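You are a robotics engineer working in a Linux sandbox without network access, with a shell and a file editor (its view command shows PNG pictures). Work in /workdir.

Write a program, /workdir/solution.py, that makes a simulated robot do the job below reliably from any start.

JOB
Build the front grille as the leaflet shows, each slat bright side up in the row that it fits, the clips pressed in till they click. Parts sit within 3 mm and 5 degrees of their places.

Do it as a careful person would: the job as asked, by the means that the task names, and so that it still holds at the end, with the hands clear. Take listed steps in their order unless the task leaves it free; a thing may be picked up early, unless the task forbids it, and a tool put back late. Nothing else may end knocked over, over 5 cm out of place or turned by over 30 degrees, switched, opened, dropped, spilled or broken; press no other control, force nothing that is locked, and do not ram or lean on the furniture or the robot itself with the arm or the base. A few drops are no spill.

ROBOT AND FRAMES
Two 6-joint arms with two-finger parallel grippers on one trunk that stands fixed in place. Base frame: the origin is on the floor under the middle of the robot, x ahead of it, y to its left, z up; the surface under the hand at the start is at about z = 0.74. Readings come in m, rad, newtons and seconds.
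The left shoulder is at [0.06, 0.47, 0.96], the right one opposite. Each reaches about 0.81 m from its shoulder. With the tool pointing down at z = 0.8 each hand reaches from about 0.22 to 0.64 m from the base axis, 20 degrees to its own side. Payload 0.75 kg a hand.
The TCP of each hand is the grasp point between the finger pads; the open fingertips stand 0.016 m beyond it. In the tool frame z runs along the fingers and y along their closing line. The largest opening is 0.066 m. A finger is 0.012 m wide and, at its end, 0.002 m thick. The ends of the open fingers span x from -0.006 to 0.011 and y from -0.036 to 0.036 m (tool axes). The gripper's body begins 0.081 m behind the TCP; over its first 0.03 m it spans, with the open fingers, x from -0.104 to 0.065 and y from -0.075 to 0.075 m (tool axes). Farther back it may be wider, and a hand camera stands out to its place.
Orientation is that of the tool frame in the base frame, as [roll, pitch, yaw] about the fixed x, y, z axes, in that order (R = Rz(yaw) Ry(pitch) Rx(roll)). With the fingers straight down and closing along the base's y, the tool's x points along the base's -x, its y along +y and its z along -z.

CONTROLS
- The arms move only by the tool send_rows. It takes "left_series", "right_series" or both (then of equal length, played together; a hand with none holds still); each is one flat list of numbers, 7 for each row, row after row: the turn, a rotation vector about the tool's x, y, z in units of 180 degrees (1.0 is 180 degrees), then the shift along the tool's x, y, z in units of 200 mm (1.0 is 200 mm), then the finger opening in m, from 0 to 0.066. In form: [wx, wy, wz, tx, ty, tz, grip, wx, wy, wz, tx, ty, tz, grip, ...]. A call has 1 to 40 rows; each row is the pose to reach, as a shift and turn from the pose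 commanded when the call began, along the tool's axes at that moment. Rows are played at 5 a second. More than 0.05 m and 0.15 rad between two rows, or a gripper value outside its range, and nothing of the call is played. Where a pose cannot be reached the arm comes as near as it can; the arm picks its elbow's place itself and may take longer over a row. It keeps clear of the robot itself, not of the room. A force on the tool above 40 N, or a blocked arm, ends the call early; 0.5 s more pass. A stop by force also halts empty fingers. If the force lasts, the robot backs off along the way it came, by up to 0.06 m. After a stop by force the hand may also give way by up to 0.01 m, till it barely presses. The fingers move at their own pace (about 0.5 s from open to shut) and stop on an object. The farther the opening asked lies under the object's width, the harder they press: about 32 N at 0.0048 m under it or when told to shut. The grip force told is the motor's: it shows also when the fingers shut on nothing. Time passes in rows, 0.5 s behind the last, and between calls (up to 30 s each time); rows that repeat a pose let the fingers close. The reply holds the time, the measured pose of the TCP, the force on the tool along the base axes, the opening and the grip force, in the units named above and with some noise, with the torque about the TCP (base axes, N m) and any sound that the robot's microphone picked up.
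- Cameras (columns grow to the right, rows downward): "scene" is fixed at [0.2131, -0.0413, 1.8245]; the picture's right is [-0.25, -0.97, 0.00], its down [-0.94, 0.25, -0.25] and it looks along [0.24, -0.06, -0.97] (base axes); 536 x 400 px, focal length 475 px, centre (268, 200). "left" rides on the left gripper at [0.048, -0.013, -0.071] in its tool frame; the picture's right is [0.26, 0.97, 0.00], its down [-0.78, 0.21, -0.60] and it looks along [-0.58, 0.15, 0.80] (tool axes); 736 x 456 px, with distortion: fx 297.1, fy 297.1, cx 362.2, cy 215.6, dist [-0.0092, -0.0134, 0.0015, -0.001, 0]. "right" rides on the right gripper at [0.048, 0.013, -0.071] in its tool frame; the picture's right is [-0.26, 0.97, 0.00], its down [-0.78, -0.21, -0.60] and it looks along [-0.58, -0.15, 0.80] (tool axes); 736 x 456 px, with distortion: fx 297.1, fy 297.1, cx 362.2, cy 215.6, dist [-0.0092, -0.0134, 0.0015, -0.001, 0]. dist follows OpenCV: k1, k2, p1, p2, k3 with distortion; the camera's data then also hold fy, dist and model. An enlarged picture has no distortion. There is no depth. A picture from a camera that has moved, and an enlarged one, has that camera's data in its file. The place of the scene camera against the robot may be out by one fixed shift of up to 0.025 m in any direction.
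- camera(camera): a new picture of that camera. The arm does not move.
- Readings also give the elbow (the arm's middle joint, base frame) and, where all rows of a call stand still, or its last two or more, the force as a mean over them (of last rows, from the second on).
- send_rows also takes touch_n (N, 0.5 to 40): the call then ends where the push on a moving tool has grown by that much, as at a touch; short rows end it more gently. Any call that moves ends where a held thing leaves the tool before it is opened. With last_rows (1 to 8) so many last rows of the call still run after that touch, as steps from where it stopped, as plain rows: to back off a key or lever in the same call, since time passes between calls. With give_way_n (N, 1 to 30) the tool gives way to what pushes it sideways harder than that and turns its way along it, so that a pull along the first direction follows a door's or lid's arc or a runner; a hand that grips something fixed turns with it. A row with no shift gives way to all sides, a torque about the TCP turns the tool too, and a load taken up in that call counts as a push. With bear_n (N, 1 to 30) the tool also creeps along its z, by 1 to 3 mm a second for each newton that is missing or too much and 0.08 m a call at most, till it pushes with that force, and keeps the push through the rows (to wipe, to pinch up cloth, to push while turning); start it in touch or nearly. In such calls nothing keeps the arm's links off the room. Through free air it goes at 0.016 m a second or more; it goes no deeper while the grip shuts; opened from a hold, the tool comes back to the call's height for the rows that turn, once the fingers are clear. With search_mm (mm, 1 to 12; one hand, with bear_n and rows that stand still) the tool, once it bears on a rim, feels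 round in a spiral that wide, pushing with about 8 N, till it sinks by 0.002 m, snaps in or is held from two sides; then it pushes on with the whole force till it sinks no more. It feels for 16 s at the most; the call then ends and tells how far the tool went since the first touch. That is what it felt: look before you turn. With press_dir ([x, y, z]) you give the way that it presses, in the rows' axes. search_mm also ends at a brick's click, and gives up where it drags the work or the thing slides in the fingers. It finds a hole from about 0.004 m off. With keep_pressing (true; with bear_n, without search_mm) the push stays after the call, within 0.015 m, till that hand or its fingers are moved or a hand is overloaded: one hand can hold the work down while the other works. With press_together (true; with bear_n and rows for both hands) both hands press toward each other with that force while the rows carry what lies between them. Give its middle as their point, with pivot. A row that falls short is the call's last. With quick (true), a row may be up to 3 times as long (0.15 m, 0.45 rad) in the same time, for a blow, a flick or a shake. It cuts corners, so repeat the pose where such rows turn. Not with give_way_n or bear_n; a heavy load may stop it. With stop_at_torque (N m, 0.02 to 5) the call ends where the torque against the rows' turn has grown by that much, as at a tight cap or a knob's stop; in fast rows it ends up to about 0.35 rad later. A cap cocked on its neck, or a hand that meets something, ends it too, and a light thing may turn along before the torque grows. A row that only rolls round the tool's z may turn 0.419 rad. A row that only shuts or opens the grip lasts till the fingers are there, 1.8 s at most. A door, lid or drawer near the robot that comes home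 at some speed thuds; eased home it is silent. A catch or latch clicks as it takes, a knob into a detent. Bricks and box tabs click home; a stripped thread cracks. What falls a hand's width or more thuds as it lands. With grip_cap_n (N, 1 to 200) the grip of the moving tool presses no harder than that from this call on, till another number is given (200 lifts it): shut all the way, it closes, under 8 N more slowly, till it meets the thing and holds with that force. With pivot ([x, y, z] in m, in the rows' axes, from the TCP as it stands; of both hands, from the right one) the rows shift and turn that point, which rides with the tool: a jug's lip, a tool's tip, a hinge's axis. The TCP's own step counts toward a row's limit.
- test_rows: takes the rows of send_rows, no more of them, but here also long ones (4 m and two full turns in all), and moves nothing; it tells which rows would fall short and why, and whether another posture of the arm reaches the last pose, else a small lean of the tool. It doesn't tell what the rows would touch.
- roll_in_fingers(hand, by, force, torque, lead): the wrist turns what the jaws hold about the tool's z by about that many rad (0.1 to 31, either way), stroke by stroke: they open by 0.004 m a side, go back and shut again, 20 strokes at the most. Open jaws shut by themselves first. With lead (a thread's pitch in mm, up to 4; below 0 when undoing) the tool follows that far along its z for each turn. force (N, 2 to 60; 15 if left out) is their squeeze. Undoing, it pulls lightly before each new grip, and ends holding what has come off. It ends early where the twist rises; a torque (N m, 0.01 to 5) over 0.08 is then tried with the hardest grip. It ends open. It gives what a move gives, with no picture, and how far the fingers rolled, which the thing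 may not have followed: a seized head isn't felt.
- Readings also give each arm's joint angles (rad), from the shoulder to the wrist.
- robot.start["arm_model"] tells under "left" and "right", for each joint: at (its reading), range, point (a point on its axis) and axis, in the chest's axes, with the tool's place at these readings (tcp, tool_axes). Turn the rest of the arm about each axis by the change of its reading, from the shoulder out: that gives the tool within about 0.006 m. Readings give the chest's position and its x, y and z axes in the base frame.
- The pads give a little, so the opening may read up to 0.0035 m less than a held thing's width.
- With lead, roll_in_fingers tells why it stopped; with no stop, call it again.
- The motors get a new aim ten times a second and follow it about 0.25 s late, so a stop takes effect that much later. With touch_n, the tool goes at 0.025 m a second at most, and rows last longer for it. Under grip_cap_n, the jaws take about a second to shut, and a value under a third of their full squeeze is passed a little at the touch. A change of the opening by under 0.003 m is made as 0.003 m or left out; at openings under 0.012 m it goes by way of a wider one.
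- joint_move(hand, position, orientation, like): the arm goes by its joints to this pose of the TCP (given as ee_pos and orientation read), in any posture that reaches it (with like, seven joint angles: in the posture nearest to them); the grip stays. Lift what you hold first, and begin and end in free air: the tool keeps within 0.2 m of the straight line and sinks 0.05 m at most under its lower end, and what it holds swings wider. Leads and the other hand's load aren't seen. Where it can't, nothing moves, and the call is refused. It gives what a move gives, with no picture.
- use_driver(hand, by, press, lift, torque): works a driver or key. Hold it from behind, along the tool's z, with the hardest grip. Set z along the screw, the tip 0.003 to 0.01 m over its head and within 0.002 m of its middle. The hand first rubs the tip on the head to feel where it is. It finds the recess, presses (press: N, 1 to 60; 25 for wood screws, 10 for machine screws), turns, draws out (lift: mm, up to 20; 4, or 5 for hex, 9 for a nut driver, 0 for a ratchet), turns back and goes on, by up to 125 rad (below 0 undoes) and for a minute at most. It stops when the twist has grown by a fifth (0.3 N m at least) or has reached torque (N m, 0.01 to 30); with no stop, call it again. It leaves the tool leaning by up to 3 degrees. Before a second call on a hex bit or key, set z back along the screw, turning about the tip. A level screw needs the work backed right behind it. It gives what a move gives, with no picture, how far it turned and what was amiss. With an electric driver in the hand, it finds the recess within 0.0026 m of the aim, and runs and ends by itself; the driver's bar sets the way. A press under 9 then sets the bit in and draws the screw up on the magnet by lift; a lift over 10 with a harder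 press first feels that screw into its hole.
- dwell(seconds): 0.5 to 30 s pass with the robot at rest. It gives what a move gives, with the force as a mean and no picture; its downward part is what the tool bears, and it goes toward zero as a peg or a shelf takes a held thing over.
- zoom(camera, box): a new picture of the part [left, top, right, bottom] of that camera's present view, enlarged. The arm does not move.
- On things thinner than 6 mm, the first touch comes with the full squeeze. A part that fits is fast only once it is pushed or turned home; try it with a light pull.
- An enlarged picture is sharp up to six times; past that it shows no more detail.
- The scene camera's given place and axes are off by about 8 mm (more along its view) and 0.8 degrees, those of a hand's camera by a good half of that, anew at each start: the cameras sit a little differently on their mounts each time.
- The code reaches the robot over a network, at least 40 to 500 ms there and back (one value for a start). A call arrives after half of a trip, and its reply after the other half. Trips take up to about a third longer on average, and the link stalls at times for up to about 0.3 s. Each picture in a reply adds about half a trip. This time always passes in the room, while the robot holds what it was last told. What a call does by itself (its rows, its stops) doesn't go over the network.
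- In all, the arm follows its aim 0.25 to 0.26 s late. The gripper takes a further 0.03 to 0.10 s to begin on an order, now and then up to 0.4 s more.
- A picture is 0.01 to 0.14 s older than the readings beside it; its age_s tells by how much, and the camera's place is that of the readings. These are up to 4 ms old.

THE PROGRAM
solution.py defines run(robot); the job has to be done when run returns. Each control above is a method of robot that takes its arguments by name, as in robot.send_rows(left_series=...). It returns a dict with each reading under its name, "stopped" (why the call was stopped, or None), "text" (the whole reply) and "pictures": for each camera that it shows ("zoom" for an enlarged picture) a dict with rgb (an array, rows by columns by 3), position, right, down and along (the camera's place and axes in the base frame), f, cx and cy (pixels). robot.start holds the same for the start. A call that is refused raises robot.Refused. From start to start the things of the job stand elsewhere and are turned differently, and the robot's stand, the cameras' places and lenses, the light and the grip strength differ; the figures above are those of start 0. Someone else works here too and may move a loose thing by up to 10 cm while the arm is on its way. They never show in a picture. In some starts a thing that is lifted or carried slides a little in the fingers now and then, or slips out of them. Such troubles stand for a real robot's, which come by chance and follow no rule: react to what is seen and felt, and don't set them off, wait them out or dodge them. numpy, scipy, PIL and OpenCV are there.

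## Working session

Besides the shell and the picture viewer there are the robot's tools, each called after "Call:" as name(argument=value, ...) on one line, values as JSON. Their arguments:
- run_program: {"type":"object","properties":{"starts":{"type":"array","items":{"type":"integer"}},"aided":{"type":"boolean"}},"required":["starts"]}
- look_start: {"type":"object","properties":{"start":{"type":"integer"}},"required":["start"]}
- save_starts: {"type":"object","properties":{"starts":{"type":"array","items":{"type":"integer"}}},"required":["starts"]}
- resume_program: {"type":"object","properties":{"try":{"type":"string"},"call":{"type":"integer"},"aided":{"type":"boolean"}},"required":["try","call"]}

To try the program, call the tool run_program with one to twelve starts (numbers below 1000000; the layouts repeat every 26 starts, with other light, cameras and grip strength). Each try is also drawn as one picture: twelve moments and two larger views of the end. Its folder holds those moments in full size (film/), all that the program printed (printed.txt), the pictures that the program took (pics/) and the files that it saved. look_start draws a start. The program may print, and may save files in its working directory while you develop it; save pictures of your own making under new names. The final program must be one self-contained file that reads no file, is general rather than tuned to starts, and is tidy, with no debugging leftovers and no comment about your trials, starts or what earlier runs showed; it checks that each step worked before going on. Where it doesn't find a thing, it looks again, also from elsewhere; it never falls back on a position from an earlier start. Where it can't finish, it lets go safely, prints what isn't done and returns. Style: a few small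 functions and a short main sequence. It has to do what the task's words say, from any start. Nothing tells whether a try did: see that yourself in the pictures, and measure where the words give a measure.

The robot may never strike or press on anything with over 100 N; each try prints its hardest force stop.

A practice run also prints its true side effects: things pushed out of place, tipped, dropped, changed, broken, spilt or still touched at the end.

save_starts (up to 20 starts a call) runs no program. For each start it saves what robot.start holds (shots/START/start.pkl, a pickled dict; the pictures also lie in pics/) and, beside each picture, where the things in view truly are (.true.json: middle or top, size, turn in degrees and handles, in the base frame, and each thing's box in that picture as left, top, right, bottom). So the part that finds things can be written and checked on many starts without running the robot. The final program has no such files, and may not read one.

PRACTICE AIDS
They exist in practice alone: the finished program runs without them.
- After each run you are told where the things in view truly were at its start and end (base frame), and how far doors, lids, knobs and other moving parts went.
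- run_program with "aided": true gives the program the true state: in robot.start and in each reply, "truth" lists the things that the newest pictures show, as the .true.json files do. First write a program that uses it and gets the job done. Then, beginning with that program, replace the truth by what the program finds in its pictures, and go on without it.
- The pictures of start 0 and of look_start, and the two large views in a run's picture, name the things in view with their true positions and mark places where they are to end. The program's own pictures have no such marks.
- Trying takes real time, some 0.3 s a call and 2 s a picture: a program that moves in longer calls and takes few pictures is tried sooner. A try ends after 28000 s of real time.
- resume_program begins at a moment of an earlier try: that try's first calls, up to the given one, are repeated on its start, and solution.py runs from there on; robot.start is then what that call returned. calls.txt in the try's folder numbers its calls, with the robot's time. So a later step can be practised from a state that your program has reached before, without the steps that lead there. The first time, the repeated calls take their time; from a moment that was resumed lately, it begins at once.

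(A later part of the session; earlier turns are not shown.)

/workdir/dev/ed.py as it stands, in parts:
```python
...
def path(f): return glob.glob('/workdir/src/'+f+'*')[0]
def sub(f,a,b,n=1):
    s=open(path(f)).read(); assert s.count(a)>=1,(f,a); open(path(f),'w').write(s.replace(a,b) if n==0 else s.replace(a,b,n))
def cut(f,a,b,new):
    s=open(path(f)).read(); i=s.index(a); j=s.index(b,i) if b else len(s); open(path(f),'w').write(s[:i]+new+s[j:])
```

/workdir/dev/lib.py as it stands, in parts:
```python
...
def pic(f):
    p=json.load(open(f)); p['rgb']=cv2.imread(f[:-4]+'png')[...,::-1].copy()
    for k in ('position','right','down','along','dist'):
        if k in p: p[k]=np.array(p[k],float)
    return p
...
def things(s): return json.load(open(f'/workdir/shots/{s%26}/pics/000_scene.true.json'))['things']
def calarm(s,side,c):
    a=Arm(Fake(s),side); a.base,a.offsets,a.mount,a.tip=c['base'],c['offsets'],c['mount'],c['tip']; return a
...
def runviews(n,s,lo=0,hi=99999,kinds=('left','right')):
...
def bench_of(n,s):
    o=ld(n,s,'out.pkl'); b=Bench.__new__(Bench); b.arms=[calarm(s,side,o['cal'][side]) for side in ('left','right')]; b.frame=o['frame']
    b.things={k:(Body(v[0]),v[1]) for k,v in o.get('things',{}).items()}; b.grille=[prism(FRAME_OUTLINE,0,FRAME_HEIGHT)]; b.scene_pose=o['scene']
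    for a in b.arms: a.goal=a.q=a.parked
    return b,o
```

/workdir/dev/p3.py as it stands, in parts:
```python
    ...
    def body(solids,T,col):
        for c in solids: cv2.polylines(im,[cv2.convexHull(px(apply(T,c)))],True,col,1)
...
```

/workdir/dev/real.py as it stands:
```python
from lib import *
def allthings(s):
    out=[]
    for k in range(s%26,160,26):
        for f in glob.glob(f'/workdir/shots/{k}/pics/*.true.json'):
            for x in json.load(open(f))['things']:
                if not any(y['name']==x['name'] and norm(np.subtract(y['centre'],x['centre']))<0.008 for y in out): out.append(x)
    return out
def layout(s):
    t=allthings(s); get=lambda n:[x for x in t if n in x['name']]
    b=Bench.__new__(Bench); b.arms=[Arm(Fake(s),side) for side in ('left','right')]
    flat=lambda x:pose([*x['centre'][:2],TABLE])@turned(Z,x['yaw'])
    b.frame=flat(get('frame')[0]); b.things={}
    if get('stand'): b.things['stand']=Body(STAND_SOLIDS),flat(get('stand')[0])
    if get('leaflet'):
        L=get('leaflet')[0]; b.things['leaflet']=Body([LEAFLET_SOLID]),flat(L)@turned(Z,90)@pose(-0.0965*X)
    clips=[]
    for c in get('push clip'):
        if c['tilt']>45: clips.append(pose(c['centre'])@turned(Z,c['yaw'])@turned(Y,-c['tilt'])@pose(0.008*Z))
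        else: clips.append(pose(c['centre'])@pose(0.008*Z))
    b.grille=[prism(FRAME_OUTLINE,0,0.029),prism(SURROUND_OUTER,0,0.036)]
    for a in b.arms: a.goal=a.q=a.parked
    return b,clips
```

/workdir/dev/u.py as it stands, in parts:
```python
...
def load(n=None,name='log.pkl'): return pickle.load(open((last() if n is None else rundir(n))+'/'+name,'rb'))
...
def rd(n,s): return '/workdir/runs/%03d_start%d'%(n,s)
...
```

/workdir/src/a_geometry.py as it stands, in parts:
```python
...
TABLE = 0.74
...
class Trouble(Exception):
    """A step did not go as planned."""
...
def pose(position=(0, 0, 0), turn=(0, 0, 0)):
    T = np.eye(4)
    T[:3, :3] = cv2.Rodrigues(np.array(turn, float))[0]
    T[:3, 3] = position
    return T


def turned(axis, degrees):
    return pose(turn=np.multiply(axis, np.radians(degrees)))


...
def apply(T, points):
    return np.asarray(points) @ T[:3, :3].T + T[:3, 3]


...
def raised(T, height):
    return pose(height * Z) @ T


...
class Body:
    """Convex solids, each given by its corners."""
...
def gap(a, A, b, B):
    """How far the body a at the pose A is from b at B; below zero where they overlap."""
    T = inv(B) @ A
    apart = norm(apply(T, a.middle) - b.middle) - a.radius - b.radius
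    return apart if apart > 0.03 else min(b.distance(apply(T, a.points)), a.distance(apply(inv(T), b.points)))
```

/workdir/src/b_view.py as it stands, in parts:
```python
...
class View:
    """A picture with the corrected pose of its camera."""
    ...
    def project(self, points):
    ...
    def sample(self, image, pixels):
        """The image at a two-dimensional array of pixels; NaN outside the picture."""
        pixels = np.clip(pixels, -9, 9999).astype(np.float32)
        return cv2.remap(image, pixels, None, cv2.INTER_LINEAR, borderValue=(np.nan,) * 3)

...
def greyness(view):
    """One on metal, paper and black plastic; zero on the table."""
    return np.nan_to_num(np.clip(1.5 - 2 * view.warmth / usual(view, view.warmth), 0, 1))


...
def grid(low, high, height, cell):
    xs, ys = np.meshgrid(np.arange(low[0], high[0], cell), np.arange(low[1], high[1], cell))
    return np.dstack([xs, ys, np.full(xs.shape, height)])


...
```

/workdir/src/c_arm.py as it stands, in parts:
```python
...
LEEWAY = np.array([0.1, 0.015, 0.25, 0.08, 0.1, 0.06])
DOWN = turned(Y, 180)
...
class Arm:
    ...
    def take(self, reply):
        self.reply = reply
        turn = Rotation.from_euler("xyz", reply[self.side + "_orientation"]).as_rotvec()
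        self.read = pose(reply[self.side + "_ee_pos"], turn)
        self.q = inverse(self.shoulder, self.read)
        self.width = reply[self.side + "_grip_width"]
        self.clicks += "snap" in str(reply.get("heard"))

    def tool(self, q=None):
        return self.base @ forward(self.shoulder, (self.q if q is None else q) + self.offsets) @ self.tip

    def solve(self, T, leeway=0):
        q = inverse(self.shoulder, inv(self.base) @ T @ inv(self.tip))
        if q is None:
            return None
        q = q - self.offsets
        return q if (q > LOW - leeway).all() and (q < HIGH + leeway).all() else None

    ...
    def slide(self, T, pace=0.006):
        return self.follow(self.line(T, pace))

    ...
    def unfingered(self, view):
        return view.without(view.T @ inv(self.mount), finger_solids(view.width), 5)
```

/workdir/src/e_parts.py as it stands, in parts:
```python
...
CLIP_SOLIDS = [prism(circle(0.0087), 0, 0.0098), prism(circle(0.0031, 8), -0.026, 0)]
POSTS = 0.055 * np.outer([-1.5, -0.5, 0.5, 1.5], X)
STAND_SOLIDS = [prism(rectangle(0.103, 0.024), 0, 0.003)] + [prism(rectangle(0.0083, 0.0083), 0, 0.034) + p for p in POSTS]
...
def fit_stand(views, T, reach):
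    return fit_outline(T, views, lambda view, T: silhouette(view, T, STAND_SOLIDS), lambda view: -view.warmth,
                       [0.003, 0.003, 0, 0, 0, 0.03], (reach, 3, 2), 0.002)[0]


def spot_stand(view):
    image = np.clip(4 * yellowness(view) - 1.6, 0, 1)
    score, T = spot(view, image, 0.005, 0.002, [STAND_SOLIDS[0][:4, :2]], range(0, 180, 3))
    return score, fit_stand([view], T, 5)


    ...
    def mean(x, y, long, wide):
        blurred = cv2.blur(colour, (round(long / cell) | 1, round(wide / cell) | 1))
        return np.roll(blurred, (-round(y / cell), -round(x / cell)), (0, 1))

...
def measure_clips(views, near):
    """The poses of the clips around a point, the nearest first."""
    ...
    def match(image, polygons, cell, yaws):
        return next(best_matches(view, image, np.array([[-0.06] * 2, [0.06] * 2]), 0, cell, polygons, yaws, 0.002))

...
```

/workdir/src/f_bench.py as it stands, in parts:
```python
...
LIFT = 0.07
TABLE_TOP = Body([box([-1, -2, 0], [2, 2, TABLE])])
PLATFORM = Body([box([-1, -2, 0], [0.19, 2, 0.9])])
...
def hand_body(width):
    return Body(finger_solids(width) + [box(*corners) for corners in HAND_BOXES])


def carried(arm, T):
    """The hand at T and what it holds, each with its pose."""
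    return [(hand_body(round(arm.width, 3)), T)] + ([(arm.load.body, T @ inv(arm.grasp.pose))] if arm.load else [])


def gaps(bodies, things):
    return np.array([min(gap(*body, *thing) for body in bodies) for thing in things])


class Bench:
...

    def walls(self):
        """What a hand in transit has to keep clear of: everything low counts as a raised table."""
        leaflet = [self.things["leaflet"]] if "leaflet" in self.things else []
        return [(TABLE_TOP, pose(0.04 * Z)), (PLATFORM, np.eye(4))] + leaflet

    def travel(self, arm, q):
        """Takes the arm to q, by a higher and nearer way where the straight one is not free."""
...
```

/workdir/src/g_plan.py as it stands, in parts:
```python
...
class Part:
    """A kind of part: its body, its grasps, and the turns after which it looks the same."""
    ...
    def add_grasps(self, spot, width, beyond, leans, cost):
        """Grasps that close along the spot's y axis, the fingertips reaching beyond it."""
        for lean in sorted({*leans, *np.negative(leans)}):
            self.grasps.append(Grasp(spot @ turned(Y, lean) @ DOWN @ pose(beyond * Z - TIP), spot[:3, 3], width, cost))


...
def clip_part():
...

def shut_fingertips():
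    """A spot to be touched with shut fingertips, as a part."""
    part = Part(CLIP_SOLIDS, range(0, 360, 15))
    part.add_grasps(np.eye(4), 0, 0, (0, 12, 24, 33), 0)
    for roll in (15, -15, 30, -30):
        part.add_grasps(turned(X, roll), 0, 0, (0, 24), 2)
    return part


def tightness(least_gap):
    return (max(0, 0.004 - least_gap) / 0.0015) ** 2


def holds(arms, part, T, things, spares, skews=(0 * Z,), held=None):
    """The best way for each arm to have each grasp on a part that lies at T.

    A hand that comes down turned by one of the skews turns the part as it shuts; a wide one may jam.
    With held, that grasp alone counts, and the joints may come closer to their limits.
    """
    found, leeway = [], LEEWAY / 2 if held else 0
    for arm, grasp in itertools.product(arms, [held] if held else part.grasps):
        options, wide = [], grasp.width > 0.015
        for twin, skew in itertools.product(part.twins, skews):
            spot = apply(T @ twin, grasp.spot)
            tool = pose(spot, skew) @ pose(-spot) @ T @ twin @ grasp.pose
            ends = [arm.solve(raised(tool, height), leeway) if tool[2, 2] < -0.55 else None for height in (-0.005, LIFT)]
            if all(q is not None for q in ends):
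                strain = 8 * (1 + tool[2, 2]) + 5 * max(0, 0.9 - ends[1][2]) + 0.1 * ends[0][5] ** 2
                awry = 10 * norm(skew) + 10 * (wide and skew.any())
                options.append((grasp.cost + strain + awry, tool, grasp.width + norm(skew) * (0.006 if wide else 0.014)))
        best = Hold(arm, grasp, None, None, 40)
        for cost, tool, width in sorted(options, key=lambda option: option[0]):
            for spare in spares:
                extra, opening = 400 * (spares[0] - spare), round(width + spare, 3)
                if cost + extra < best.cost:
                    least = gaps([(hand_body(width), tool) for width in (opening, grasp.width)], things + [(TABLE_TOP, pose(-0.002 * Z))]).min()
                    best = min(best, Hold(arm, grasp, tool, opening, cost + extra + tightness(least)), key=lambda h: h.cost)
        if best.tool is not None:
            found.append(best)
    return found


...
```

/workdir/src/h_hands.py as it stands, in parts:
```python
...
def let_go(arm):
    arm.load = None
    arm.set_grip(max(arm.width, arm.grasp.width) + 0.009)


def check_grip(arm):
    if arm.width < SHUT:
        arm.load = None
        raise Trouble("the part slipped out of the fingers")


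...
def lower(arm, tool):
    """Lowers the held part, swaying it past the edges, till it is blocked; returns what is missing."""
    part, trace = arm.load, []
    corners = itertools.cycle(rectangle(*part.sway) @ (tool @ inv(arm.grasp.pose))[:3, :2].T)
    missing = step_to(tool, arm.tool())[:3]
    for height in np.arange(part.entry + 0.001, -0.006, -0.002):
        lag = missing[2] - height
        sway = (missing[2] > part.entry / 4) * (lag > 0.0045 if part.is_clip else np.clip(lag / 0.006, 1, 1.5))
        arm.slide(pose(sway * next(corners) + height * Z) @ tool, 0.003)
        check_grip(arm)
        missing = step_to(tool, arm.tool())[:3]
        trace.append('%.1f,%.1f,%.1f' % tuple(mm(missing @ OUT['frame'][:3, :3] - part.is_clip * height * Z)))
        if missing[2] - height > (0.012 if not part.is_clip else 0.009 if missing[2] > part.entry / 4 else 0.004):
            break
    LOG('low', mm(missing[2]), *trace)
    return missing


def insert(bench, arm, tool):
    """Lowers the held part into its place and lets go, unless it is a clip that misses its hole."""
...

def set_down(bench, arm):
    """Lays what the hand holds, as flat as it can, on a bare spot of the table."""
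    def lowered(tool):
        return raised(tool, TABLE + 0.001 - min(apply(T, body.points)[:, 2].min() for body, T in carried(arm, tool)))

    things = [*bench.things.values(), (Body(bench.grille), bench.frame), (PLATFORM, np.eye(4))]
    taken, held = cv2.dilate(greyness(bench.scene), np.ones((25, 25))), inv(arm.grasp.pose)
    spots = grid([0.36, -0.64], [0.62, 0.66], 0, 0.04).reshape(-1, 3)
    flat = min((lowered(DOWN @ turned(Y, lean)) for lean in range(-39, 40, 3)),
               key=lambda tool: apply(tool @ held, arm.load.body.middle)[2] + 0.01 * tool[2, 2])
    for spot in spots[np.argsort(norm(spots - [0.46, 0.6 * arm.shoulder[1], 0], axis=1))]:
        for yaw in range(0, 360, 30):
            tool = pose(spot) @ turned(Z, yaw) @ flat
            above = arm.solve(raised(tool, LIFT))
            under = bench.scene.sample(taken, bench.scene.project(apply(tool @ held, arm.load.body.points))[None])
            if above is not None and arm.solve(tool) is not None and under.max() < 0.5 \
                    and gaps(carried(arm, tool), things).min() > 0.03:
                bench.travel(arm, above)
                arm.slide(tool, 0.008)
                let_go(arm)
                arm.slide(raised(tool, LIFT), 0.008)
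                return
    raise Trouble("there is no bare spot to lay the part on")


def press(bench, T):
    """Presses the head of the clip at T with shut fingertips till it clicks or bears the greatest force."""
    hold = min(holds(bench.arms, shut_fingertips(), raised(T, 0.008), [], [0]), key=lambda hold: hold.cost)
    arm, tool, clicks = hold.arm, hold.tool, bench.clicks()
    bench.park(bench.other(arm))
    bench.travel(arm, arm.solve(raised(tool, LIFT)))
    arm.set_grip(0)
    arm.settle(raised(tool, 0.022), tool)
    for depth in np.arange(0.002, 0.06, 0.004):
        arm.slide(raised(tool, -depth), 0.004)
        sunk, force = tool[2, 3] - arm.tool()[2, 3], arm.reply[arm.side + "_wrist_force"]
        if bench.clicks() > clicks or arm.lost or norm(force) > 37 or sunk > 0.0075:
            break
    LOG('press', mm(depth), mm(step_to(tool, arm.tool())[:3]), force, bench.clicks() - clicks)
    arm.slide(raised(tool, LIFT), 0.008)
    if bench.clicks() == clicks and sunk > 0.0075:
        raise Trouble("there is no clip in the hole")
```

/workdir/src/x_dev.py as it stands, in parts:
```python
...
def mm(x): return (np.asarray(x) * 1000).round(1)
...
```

View /workdir/tmp/m.png

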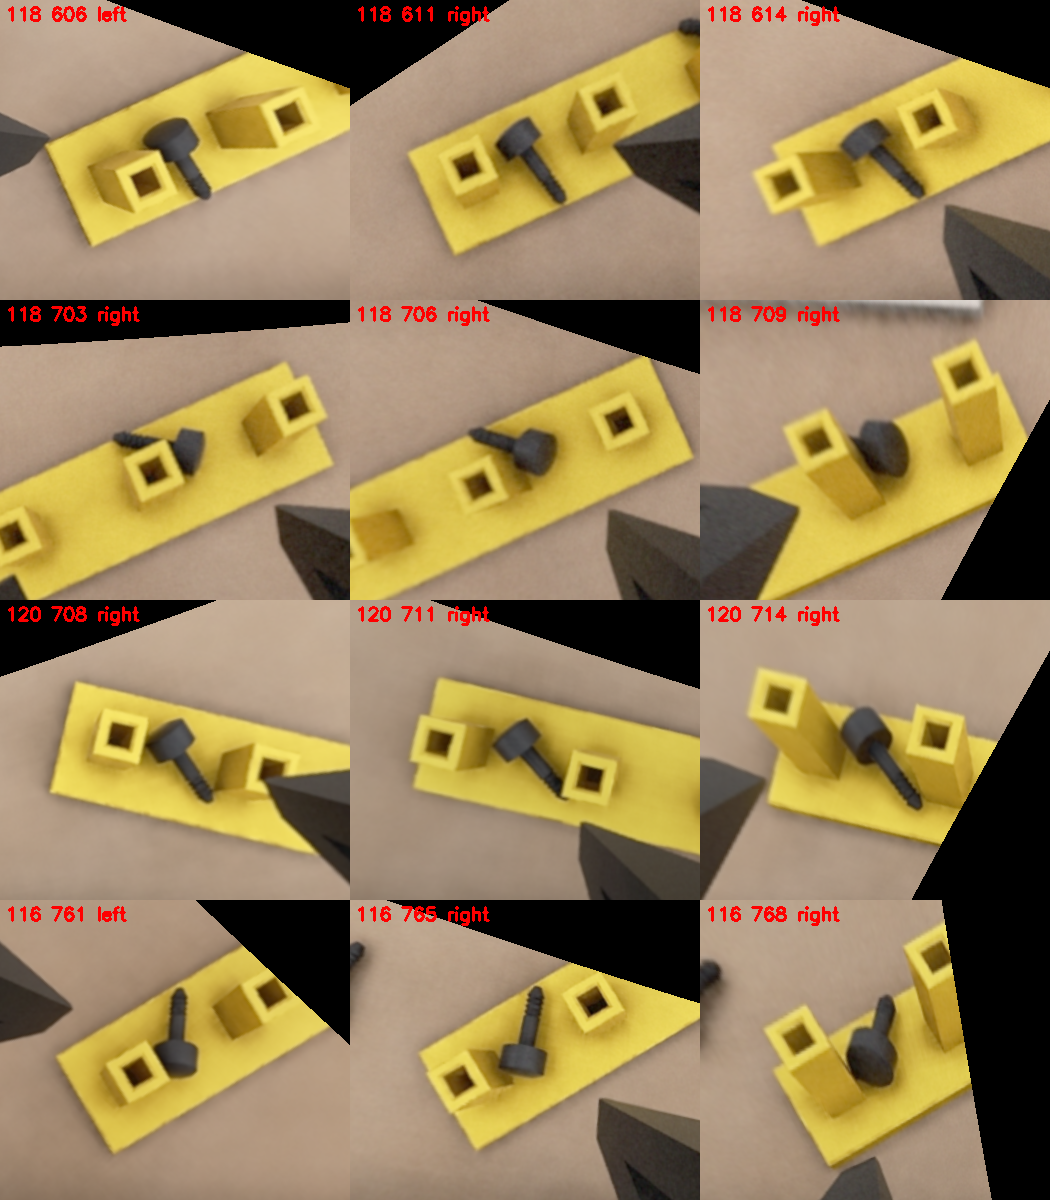

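```bash
cd /workdir/dev; cat m19.py; cat m21.py; python3 - <<'E'
from lib import *
for s in range(26):
    t=things(s); st=[x for x in t if 'stand' in x['name']]; f=[x for x in t if 'frame' in x['name']][0]
    cl=[x for x in t if 'push clip' in x['name']]
    print(s,'F',np.round(f['middle'][:2],2),'S',np.round(st[0]['middle'][:2],2) if st else None,round(st[0]['turn']) if st and 'turn' in st[0] else '',' '.join('%s(%.2f,%.2f)'%('^' if c['middle'][2]>0.76 else 'P' if c['middle'][2]>0.7485 else '_',*c['middle'][:2]) for c in cl))
print(st[0])
E
```

```text
from real import *
res={**pickle.load(open('hard0.pkl','rb')),**pickle.load(open('hard1.pkl','rb'))}
def poly(im,P,col,fill=True):
    u=np.int32((np.c_[0.2-P[:,1],0.72-P[:,0]]+[0,0])*1000*0.8*16); h=cv2.convexHull(u)
    cv2.fillConvexPoly(im,h,col,cv2.LINE_AA,4)
ims=[]
for s in range(26):
    b,clips=layout(s); im=np.full((200,400,3),235,np.uint8)
    poly(im,apply(b.frame,prism(FRAME_OUTLINE,0,0)),(120,120,120))
    if 'leaflet' in b.things: poly(im,apply(b.things['leaflet'][1],LEAFLET_SOLID),(255,220,220))
    for k,S in enumerate(STAND_SOLIDS): poly(im,apply(b.things['stand'][1],S),(0,220,240) if k==0 else (0,140,170))
    for T,c in res[s]:
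        col=(0,0,0) if c is None else (0,130,0) if c<8 else (0,0,230)
        for S in CLIP_SOLIDS: poly(im,apply(T,S),col)
        if c is not None: cv2.putText(im,'%.0f'%c+('d' if T[2,2]<-0.9 else ''),(int((0.2-T[1,3])*800)-8,int((0.72-T[0,3])*800)-25),0,0.45,col,1)
    cv2.line(im,(160,0),(160,8),(0,0,0)); cv2.line(im,(0,96),(8,96),(0,0,0))
    cv2.putText(im,'%d (%d)'%(s,len(clips)),(3,15),0,0.5,(0,0,0),1); im[-1]=0; im[:,-1]=0; ims.append(im)
while len(ims)%4: ims.append(ims[0]*0)
cv2.imwrite('/workdir/tmp/m.png',np.vstack([np.hstack(ims[i:i+4]) for i in range(0,len(ims),4)]))
import glob,re,sys,collections
# every clip hold: kind, measured tip, and whether the clip was lost before the next hold
stat=collections.defaultdict(list)
for f in sorted(glob.glob('/workdir/runs/0%s_start*/log.txt'%sys.argv[1])):
    L=[l.replace('[',' ').replace(']',' ').replace(';',' ').split() for l in open(f)]; clip=False
    for i,w in enumerate(L):
        if len(w)<3: continue
        if w[1]=='=====': clip=w[2]=='clip'
        if clip and w[1]=='closed' and float(w[3])>3:
            res='ok'; tip=''
            for x in L[i+1:]:
                if len(x)<2: continue
                if x[1] in('closed','=====','press'): break
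                if x[1]=='plan' and not tip: tip=' '.join(x[4:8])
                if x[1]=='TROUBLE':
                    t=' '.join(x); res='LOST' if 'left the tool' in t or 'slipped' in t else ' '.join(x[3:6]); break
            stat[w[4]].append((res,w[3],tip,f.split('/')[3],w[0]))
for k,v in stat.items():
    print(k,collections.Counter(x[0] for x in v))
    for x in v:
        if x[0]=='LOST' or k=='9.8': print('   ',*x)Traceback (most recent call last):
  File "<stdin>", line 5, in <module>
KeyError: 'middle'
```

```bash
cd /workdir/dev; cat real.py; cat m18.py; python3 m19.py
```

```text
from lib import *
def allthings(s):
    out=[]
    for k in range(s%26,160,26):
        for f in glob.glob(f'/workdir/shots/{k}/pics/*.true.json'):
            for x in json.load(open(f))['things']:
                if not any(y['name']==x['name'] and norm(np.subtract(y['centre'],x['centre']))<0.008 for y in out): out.append(x)
    return out
def layout(s):
    t=allthings(s); get=lambda n:[x for x in t if n in x['name']]
    b=Bench.__new__(Bench); b.arms=[Arm(Fake(s),side) for side in ('left','right')]
    flat=lambda x:pose([*x['centre'][:2],TABLE])@turned(Z,x['yaw'])
    b.frame=flat(get('frame')[0]); b.things={}
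    if get('stand'): b.things['stand']=Body(STAND_SOLIDS),flat(get('stand')[0])
    if get('leaflet'):
        L=get('leaflet')[0]; b.things['leaflet']=Body([LEAFLET_SOLID]),flat(L)@turned(Z,90)@pose(-0.0965*X)
    clips=[]
    for c in get('push clip'):
        if c['tilt']>45: clips.append(pose(c['centre'])@turned(Z,c['yaw'])@turned(Y,-c['tilt'])@pose(0.008*Z))
        else: clips.append(pose(c['centre'])@pose(0.008*Z))
    b.grille=[prism(FRAME_OUTLINE,0,0.029),prism(SURROUND_OUTER,0,0.036)]
    for a in b.arms: a.goal=a.q=a.parked
    return b,clips
from real import *
part=clip_part(); res={}
for s in range(int(sys.argv[1]),26,2):
    b,clips=layout(s); res[s]=[]
    for T in clips:
        if T[2,2]>0.9: res[s].append((T,None)); continue
        fx=[(Body(b.grille),b.frame),*b.things.values(),(PLATFORM,np.eye(4))]+[(part.body,S) for S in clips if S is not T and S[2,2]<0.9]
        skews = [0.25 * (yaw * Z + tilt * T[:3, 1]) for yaw in range(-3, 4) for tilt in (-1, 0, 1)] if abs(T[2,2])<0.9 else [0*Z]
        takes=holds(b.arms,part,T,fx,[0.012,0.007],skews)
        res[s].append((T,min((h.cost for h in takes),default=99)))
pickle.dump(res,open('hard%s.pkl'%sys.argv[1],'wb'))
```

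View /workdir/tmp/m.png

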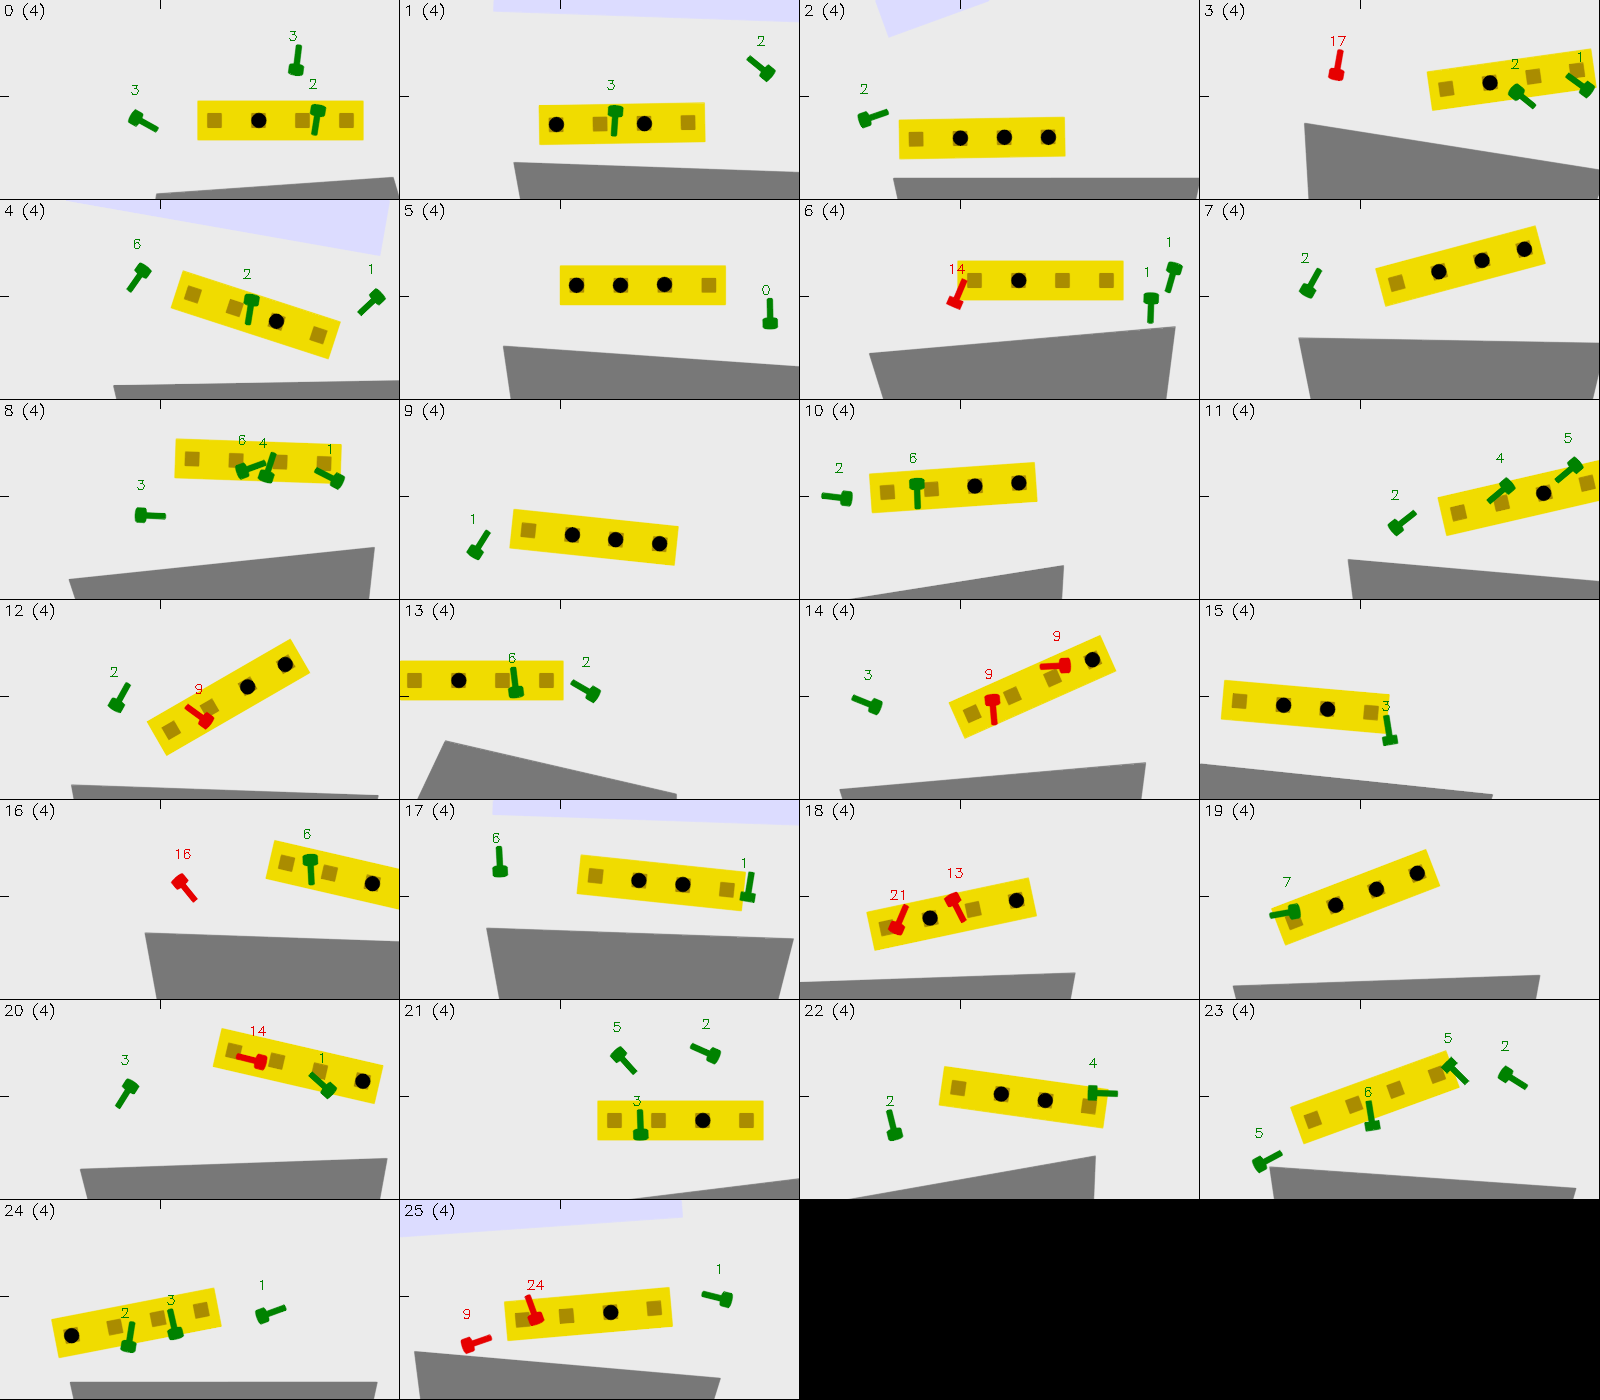

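```bash
cd /workdir/dev; cat > m27.py <<'E'
from real import *
res={**pickle.load(open('hard0.pkl','rb')),**pickle.load(open('hard1.pkl','rb'))}
part=clip_part()
def cost(b,T,M):
    st=b.things['stand']; T=M@T
    fx=[(Body(b.grille),b.frame),(st[0],M@st[1]),(PLATFORM,np.eye(4))]+([b.things['leaflet']] if 'leaflet' in b.things else [])
    skews = [0.25 * (yaw * Z + tilt * T[:3, 1]) for yaw in range(-3, 4) for tilt in (-1, 0, 1)]
    h=min(holds(b.arms,part,T,fx,[0.012,0.007],skews),key=lambda h:h.cost,default=None)
    return '%4.1f %s%4.1f/%2.0f'%(h.cost,h.arm.side[0],h.grasp.width*1000,np.degrees(np.arccos(-h.tool[2,2]))) if h else '     none     '
for s in range(int(sys.argv[1]),26,2):
    b,clips=layout(s)
    for T,c in res[s]:
        if c is not None and c>5.5:
            S=b.things['stand'][1]
            Ms=[pose(),pose(-0.02*X),pose(-0.04*X),pose(-0.06*X)]+[pose(-0.03*X)@S@turned(Z,a)@inv(S) for a in(-20,20)]+[pose([0.5,-0.45,0]-T[:3,3]*[1,1,0])]
            print(s,T[:2,3].round(2),' | '.join(cost(b,T,M) for M in Ms),flush=True)
E
(python3 m27.py 0 > /workdir/tmp/a0.txt &  python3 m27.py 1 > /workdir/tmp/a1.txt; wait); sort -n /workdir/tmp/a[01].txt
```

```text
3 [0.63 0.03] 16.9 l17.0/43 | 10.0 l17.0/37 | 18.7 l17.0/33 | 30.8 l 6.6/34 |      none      |      none      |  0.2 r 6.6/ 0
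4 [0.63 0.02]  5.8 l 6.6/45 |  3.3 l17.0/45 |  2.9 l17.0/36 |  2.5 l17.0/36 |      none      |  2.5 l17.0/26 |  0.2 r 6.6/ 0
6 [0.6  0.01] 16.6 l 9.8/45 | 11.2 l17.0/28 | 15.0 l 6.6/30 | 29.8 l 6.6/36 | 18.0 l17.0/42 |      none      |  1.4 r17.0/12
8 [ 0.63 -0.11]  4.6 r 9.8/32 |  4.6 r 9.8/32 |  4.6 r 9.8/32 |  4.6 r 9.8/32 |  4.7 r 9.8/32 |  4.6 r 9.8/32 |  4.1 r 6.6/ 0
10 [0.61 0.05]  7.8 l 9.8/31 |  6.9 l 9.8/31 |  5.3 l 9.8/20 |  4.2 l 9.8/20 |  6.9 l 6.6/26 |  5.1 l 9.8/20 |  4.0 r 9.8/20
12 [ 0.57 -0.05] 12.6 r 9.8/33 | 11.5 r 9.8/19 |  9.9 r 9.8/17 |  9.7 r 9.8/19 | 22.6 r17.0/36 |  8.3 r 9.8/17 |  7.3 r 9.8/20
13 [0.61 0.06]  5.9 l17.0/37 |  5.1 l17.0/27 |  4.6 l17.0/19 | 25.3 l17.0/24 |  4.6 l17.0/19 |  8.9 l17.0/31 |  3.7 r17.0/19
14 [ 0.59 -0.04]  9.8 r 6.6/26 |  8.4 r 9.8/27 |  7.6 r 9.8/27 | 10.7 r 6.6/20 | 11.3 r 6.6/36 |  8.6 r 9.8/27 |  3.5 r 9.8/13
14 [ 0.64 -0.13]  9.0 r17.0/31 |  6.7 r17.0/19 |  5.6 r17.0/19 |  5.4 r17.0/19 |  5.6 r17.0/19 |  8.8 r17.0/31 |  5.1 r17.0/19
16 [ 0.62 -0.03] 15.8 r 6.6/31 | 14.4 r 9.8/33 | 22.5 r17.0/30 |      none      | 38.3 r 6.6/50 |      none      |  0.2 r 6.6/ 0
16 [ 0.64 -0.19]  8.4 r 9.8/27 |  7.5 r 9.8/31 |  6.9 r 9.8/13 |  4.9 r 9.8/20 |  9.0 r 9.8/27 |  4.1 r 9.8/20 |  3.9 r 9.8/20
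17 [0.64 0.08]  6.2 l17.0/37 |  4.3 l17.0/27 |  4.2 l17.0/19 | 13.7 l 6.6/22 |      none      |      none      |  0.2 r 6.6/ 0
18 [0.56 0.08] 21.3 l 6.6/20 | 17.2 l 6.6/22 | 12.1 l 6.6/17 |  9.5 l 6.6/15 | 18.0 l 6.6/29 |  9.0 l 6.6/15 |  7.9 r 6.6/15
18 [0.59 0.01] 18.0 l 9.8/40 |  7.8 l 9.8/32 |  7.2 l 9.8/32 |  8.3 l 9.8/28 |  8.0 l 9.8/32 |  7.6 l 9.8/32 |  1.6 r17.0/15
19 [0.58 0.09]  6.7 l 6.6/26 |  5.6 l 6.6/13 |  4.7 l 6.6/13 |  4.8 l 6.6/13 |  8.5 l 6.6/20 |  9.2 l 6.6/20 |  4.4 r 6.6/13
20 [ 0.64 -0.12] 14.2 r17.0/31 |  8.5 r17.0/29 |  7.5 r17.0/29 |  5.4 r17.0/15 | 14.6 r17.0/31 |  5.3 r17.0/15 |  1.3 r17.0/13
23 [ 0.57 -0.01]  5.7 r17.0/28 |  4.9 r17.0/28 |  4.1 r17.0/19 | 16.3 r 6.6/33 |  8.2 r 9.8/30 |  4.8 r17.0/28 |  1.4 r17.0/12
25 [0.54 0.11] 11.0 l 9.8/ 2 |      none      |      none      |      none      |  2.2 l17.0/24 |      none      |  0.3 r 6.6/ 0
25 [0.58 0.03] 24.4 l38.0/32 | 22.0 l 6.6/46 | 20.0 l 6.6/30 | 21.0 l 6.6/17 | 25.9 r 9.8/35 | 22.9 l 6.6/25 |  3.9 r 6.6/13
```

```bash
cd /workdir/dev; cat > m28.py <<'E'
import glob,re,sys
# every first pick of a lying clip: grasp, cost, misses, width, outcome
rows=[]
for f in sorted(glob.glob('/workdir/runs/0%s_start*/log.txt'%sys.argv[1])):
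    txt=open(f).read(); name=f.split('/')[3].replace('_start',' ')
    for part in re.split(r'\n(?=\d+ =====)',txt):
        if not re.match(r'\d+ ===== clip',part): continue
        L=[l.replace('[',' ').replace(']',' ').replace(';',' ').split() for l in part.split('\n')]; L=[w for w in L if len(w)>1]
        pl=next((w for w in L if w[1]=='plan'),None); cl=next((w for w in L if w[1]=='clip'),None)
        if not pl or float(cl[6])>25: continue
        cost=float(pl[8][1:])/2.5
        if cost<float(sys.argv[2]): continue
        i=next((k for k,w in enumerate(L) if w[1] in('closed','TROUBLE')),len(L)-1)
        mis=[w[-1] for w in L[:i] if w[1]=='miss']; tr=next((' '.join(w[2:8]) for w in L if w[1]=='TROUBLE'),'ok')
        rows.append((L[i][4] if L[i][1]=='closed' else '-','%s@%s (%s,%s) lean%s c%.0f o%s miss %s w%s %s'%(name,L[0][0],cl[4],cl[5],pl[7],cost,pl[9],','.join(mis),L[i][3],tr)))
for r in sorted(rows): print(*r)
E
python3 m28.py '4[1-5]' 4.5
```

```text
- 045 118@689 (634.1,-117.) lean33 c18 o0.024 miss 12.8 wfingers the fingers did not get hold
17.0 044 107@632 (588.2,-204.5) lean53 c5 o0.029 miss 1.4 w16.6 ok
17.0 044 107@707 (624.5,21.) lean32 c21 o0.032 miss 1.3 w17.8 the clip is askew in the
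17.0 045 118@471 (588.6,117.8) lean103 c5 o0.029 miss 1.0 w16.6 ok
38.0 044 129@534 (603.1,28.1) lean90 c20 o0.052 miss 1.2 w35.7 the clip is askew in the
6.6 045 120@652 (607.,-30.2) lean122 c13 o0.022 miss 1.6 w6.7 the clip is askew in the
6.6 045 120@831 (617.4,-196.6) lean90 c10 o0.024 miss 2.3,1.1 w5.8 ok
9.8 041 124@346 (653.9,-126.1) lean90 c12 o0.033 miss 3.2,2.3,0.5 w15.3 the stand came up with the
9.8 041 124@388 (656.7,-124.4) lean90 c10 o0.03 miss 4.0,0.9 w12.9 the stand came up with the
9.8 041 124@425 (657.3,-124.5) lean90 c10 o0.029 miss 1.6 w13.3 the stand came up with the
9.8 041 124@457 (654.,-125.2) lean90 c9 o0.027 miss 2.8,0.9 w8.8 the right arm was stopped: stopped
9.8 044 107@540 (603.7,-288.2) lean90 c5 o0.022 miss 2.1,1.4 w9.4 ok
9.8 045 110@604 (584.8,-19.3) lean90 c17 o0.028 miss 1.4 w9.7 ok
9.8 045 116@746 (582.9,-27.1) lean90 c18 o0.02 miss 2.1,4.9,2.7,2.4 w9.9 the clip is askew in the
9.8 045 118@592 (586.5,-28.3) lean90 c8 o0.025 miss 3.7,4.0,1.9 w0.0 the fingers did not get hold
9.8 045 118@639 (593.5,-22.9) lean90 c12 o0.03 miss 5.1,4.9,1.2 w5.8 the clip is askew in the
9.8 045 120@693 (629.8,-187.2) lean90 c12 o0.03 miss 4.3,2.8,1.5 w0.0 the fingers did not get hold
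9.8 045 140@677 (612.8,63.2) lean90 c8 o0.025 miss 4.5,3.5,3.2,2.2 w8.5 ok
9.8 045 49@668 (628.4,-150.1) lean90 c5 o0.022 miss 2.5,1.6 w8.7 ok
```

```bash
cd /workdir/dev; cat > m29.py <<'E'
from lib import *
import re
part=clip_part()
for n,s,c in eval(sys.argv[1]):
    L=open(rd(n,s)+'/log.txt').read().split('\n')
    i=next(k for k,x in enumerate(L) if x.startswith('%d clip'%c)); p=np.array(re.search(r'\[(.*?)\]',L[i]).group(1).split(),float)/1000+[0,0,TABLE]
    vs,o=runviews(n,s,c-16,c); vs=vs[-3:]; b,_=bench_of(n,s); side=next(x for x in L[i:] if ' plan ' in x).split()[3]; arm=b.arms[side=='r']
    vs=[calarm(s,v.side,o['cal'][v.side]).unfingered(v) for v in vs]
    T=measure_clips(vs,p)[0]
    S=[x for x in things(s) if 'stand' in x['name']][0]
    sc=[v for v in runviews(n,s,c-30,c,('scene',))[0]][-4:]
    a,b_,c_,d=(v.pic['rgb'] for v in sc); scene=View(dict(sc[0].pic,rgb=np.vstack([np.hstack([a,b_]),np.hstack([c_,d])])),o['scene'])
    S=fit_stand(vs,spot_stand(scene)[1],9); stand=Body(STAND_SOLIDS)
    grip=next(x for x in L[i:] if ' plan ' in x).split(';')[0].split()[-1]
    print(n,s,c,'open',grip,'clip in stand',mm(apply(inv(S),T[:3,3])),(S[:3,:3].T@T[:3,2]).round(2))
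    for x in L[i:]:
        if ' closed ' in x or 'TROUBLE' in x: break
        if ' miss ' in x:
            k=int(x.split()[0]); arm.take(o['log'][k-1][2]); H=arm.tool(); m=np.array(re.search(r'\[(.*?)\]',x).group(1).split(),float)/1000
            hb=hand_body(float(grip)); G=pose(m)@H
            f=lambda H:'post %5.1f plate %5.1f head %5.1f shank %5.1f'%tuple(1000*gap(hb,H,Body(B),P) for B,P in((STAND_SOLIDS[1:],S),(STAND_SOLIDS[:1],S),(CLIP_SOLIDS[:1],T),(CLIP_SOLIDS[1:],T)))
            print('  ',mm(m),'now',f(H),'| aim',f(G),'| y',(T[:3,:3].T@G[:3,1]).round(2))
E
python3 m29.py "[(45,118,614),(45,118,660),(45,118,709),(45,120,714),(45,116,768),(45,140,699)]" 2>&1 | tail -40; grep ' clip 0' /workdir/runs/045_start140/log.txt | tail -2
```

```text
45 118 614 open 0.025 clip in stand [58.3 -1.5 14.8] [ 0.24 -0.94  0.24]
   [ 1.2 -1.1 -3.6] now post   4.9 plate  11.3 head   5.9 shank  -0.5 | aim post   5.5 plate   7.7 head   4.8 shank  -1.8 | y [0.25 0.   0.97]
   [-3.9  0.7 -3.4] now post   3.3 plate  11.1 head   3.6 shank  -0.9 | aim post   5.4 plate   7.7 head   4.8 shank  -1.9 | y [ 0.25 -0.    0.97]
   [-0.3 -1.6 -2. ] now post   4.9 plate   9.7 head   4.9 shank  -1.8 | aim post   5.4 plate   7.7 head   4.8 shank  -1.8 | y [ 0.25 -0.    0.97]
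45 118 660 open 0.03 clip in stand [60.1 -9.6 13.5] [ 0.26 -0.94  0.22]
   [ 0.2 -0.7 -5.5] now post   3.0 plate   9.7 head   4.9 shank   0.8 | aim post   3.7 plate   4.2 head   5.3 shank  -1.4 | y [0.26 0.45 0.85]
   [-1.9 -1.9 -5.7] now post   2.4 plate   9.9 head   3.3 shank   0.2 | aim post   3.7 plate   4.2 head   5.4 shank  -1.5 | y [0.27 0.45 0.85]
   [1.4 0.  1.5] now post   3.1 plate   2.7 head   4.0 shank  -1.6 | aim post   3.7 plate   4.2 head   5.4 shank  -1.4 | y [0.26 0.45 0.85]
45 118 709 open 0.024 clip in stand [-42.3  -7.3  13.7] [-0.74  0.63  0.25]
   [-11.    1.3 -19.8] now post   3.8 plate  16.8 head  -0.8 shank   6.9 | aim post  -1.3 plate  -0.6 head   2.6 shank   7.7 | y [ 0.72 -0.7   0.04]
45 120 714 open 0.03 clip in stand [57.6 -3.3 13.8] [ 0.76 -0.61  0.22]
   [-0.8  2.5 -3.8] now post   1.1 plate   9.6 head   4.8 shank  -0.9 | aim post   2.9 plate   5.8 head   5.2 shank   0.4 | y [0.26 0.45 0.85]
   [ 2.2 -0.6  3.3] now post   3.6 plate   2.5 head   3.0 shank   0.8 | aim post   2.8 plate   5.8 head   5.2 shank   0.4 | y [0.26 0.45 0.86]
   [ 0.9 -0.3  1.7] now post   3.6 plate   4.1 head   4.3 shank   0.4 | aim post   2.7 plate   5.8 head   5.2 shank   0.4 | y [0.26 0.45 0.86]
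45 116 768 open 0.02 clip in stand [60.8 -0.6 13.4] [0.6  0.76 0.24]
   [ 2.1 -0.9 -1.7] now post   0.8 plate  10.2 head   0.8 shank   2.0 | aim post  -0.4 plate   8.6 head   3.0 shank   1.2 | y [-0.24 -0.    0.97]
   [-3.2 -0.5 -4.5] now post   0.3 plate  12.5 head   2.4 shank   4.7 | aim post  -0.3 plate   8.9 head   3.1 shank   1.3 | y [-0.25  0.    0.97]
   [-0.8 -1.2 -2.4] now post  -0.3 plate  11.3 head   3.6 shank   2.6 | aim post  -0.3 plate   8.8 head   3.0 shank   1.2 | y [-0.25  0.    0.97]
   [ 0.8 -1.6 -1.9] now post   0.6 plate  11.2 head   2.0 shank   1.7 | aim post  -0.4 plate   8.8 head   3.0 shank   1.2 | y [-0.25 -0.    0.97]
Traceback (most recent call last):
  File "/workdir/dev/m29.py", line 6, in <module>
    i=next(k for k,x in enumerate(L) if x.startswith('%d clip'%c)); p=np.array(re.search(r'\[(.*?)\]',L[i]).group(1).split(),float)/1000+[0,0,TABLE]
StopIteration
593 clip 0.63 0.2 [603.4 169.9  -4.4] [ 0.28  0.91 -0.32]
729 clip 0.99 0.57 [612.8  63.2  13.7] [0.97 0.01 0.22]
```

```bash
cd /workdir; cp -r src old/src_045; cat dev/ed.py; python3 - <<'E'
import sys; sys.path.insert(0,'dev')
from ed import *
# A: reach while swaying
sub('h_','''        arm.slide(pose(sway * next(corners) + height * Z) @ tool, 0.003)
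        check_grip(arm)
''','''        aim = pose(sway * next(corners) + height * Z) @ tool
        if arm.solve(aim, LEEWAY) is not None:
            arm.slide(aim, 0.003)
        check_grip(arm)
''')
sub('g_','''strain = 8 * (1 + tool[2, 2]) + 5 * max(0, 0.9 - ends[1][2]) + 0.1 * ends[0][5] ** 2''',
 '''strain = 8 * (1 + tool[2, 2]) + 0.1 * ends[0][5] ** 2
                strain += 30 * max(0, ends[0][1] - 1.14) + 5 * max(0, 0.9 - ends[1][2])''')
# C: the part itself is in the way of the open hand
sub('g_','''                    least = gaps([(hand_body(width), tool) for width in (opening, grasp.width)], things + [(TABLE_TOP, pose(-0.002 * Z))]).min()
''','''                    hands = [(hand_body(width), tool) for width in (opening, grasp.width)]
                    least = min(*gaps(hands, things + [(TABLE_TOP, pose(-0.002 * Z))]), gap(*hands[0], part.body, T) + 0.002)
''')
cut('g_','def shut_fingertips','def tightness','''def stand_part():
    part = Part(STAND_SOLIDS, (0,))
    for post, spin in itertools.product(POSTS, range(0, 360, 90)):
        part.add_grasps(pose(post + 0.029 * Z) @ turned(Z, spin), 0.0166, 0.004, (0, 12, 24, 33, 42), 0)
    return part


def shut_fingertips():
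    """A clip whose grasps are touches on the top of its head."""
    part, top = Part(CLIP_SOLIDS, range(0, 360, 15)), pose(0.0098 * Z)
    part.add_grasps(top, 0, 0, (0, 12, 24, 33), 0)
    for roll in (15, -15, 30, -30):
        part.add_grasps(top @ turned(X, roll), 0, 0, (0, 24), 2)
    return part


''')
sub('h_','raised(T, 0.008), [], [0])','raised(T, -0.0018), [], [0])')
# B: lay down on the barest spot
cut('h_','def set_down','def press','''def set_down(bench, arm):
    """Lays what the hand holds, as flat as it can, on the barest spot of the table that it reaches."""
    def lowered(tool):
        return raised(tool, TABLE + 0.001 - min(apply(T, body.points)[:, 2].min() for body, T in carried(arm, tool)))

    def cost(tool):
        under = bench.scene.sample(taken, bench.scene.project(apply(tool @ held, arm.load.body.points))[None])
        return 20 * np.nan_to_num(under, nan=1).mean() + norm(tool[:2, 3] - [0.46, 0.6 * arm.shoulder[1]])

    things, held = bench.obstacles() + [(Body(bench.grille), bench.frame)], inv(arm.grasp.pose)
    taken = sum(cv2.dilate(greyness(bench.scene), np.ones((size, size))) > 0.5 for size in (9, 25)).astype(np.float32)
    spots = grid([0.36, -0.64], [0.62, 0.66], 0, 0.04).reshape(-1, 3)
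    flat = min((lowered(DOWN @ turned(Y, lean)) for lean in range(-39, 40, 3)),
               key=lambda tool: apply(tool @ held, arm.load.body.middle)[2] + 0.01 * tool[2, 2])
    for tool in sorted((pose(spot) @ turned(Z, yaw) @ flat for spot in spots for yaw in range(0, 360, 15)), key=cost):
        above = arm.solve(raised(tool, LIFT))
        if above is not None and arm.solve(tool) is not None and gaps(carried(arm, tool), things).min() > 0.03:
            bench.travel(arm, above)
            arm.slide(tool, 0.008)
            let_go(arm)
            arm.slide(raised(tool, LIFT), 0.008)
            return
    raise Trouble("there is no spot to lay the part on")


''')
sub('f_','''    def walls(self):''','''    def obstacles(self):
        return [*self.things.values(), (PLATFORM, np.eye(4))]

    def walls(self):''')
E
grep -n "def cut" -A8 dev/ed.py | head -0
```

```text
import glob
def path(f): return glob.glob('/workdir/src/'+f+'*')[0]
def sub(f,a,b,n=1):
    s=open(path(f)).read(); assert s.count(a)>=1,(f,a); open(path(f),'w').write(s.replace(a,b) if n==0 else s.replace(a,b,n))
def cut(f,a,b,new):
    s=open(path(f)).read(); i=s.index(a); j=s.index(b,i) if b else len(s); open(path(f),'w').write(s[:i]+new+s[j:])
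```

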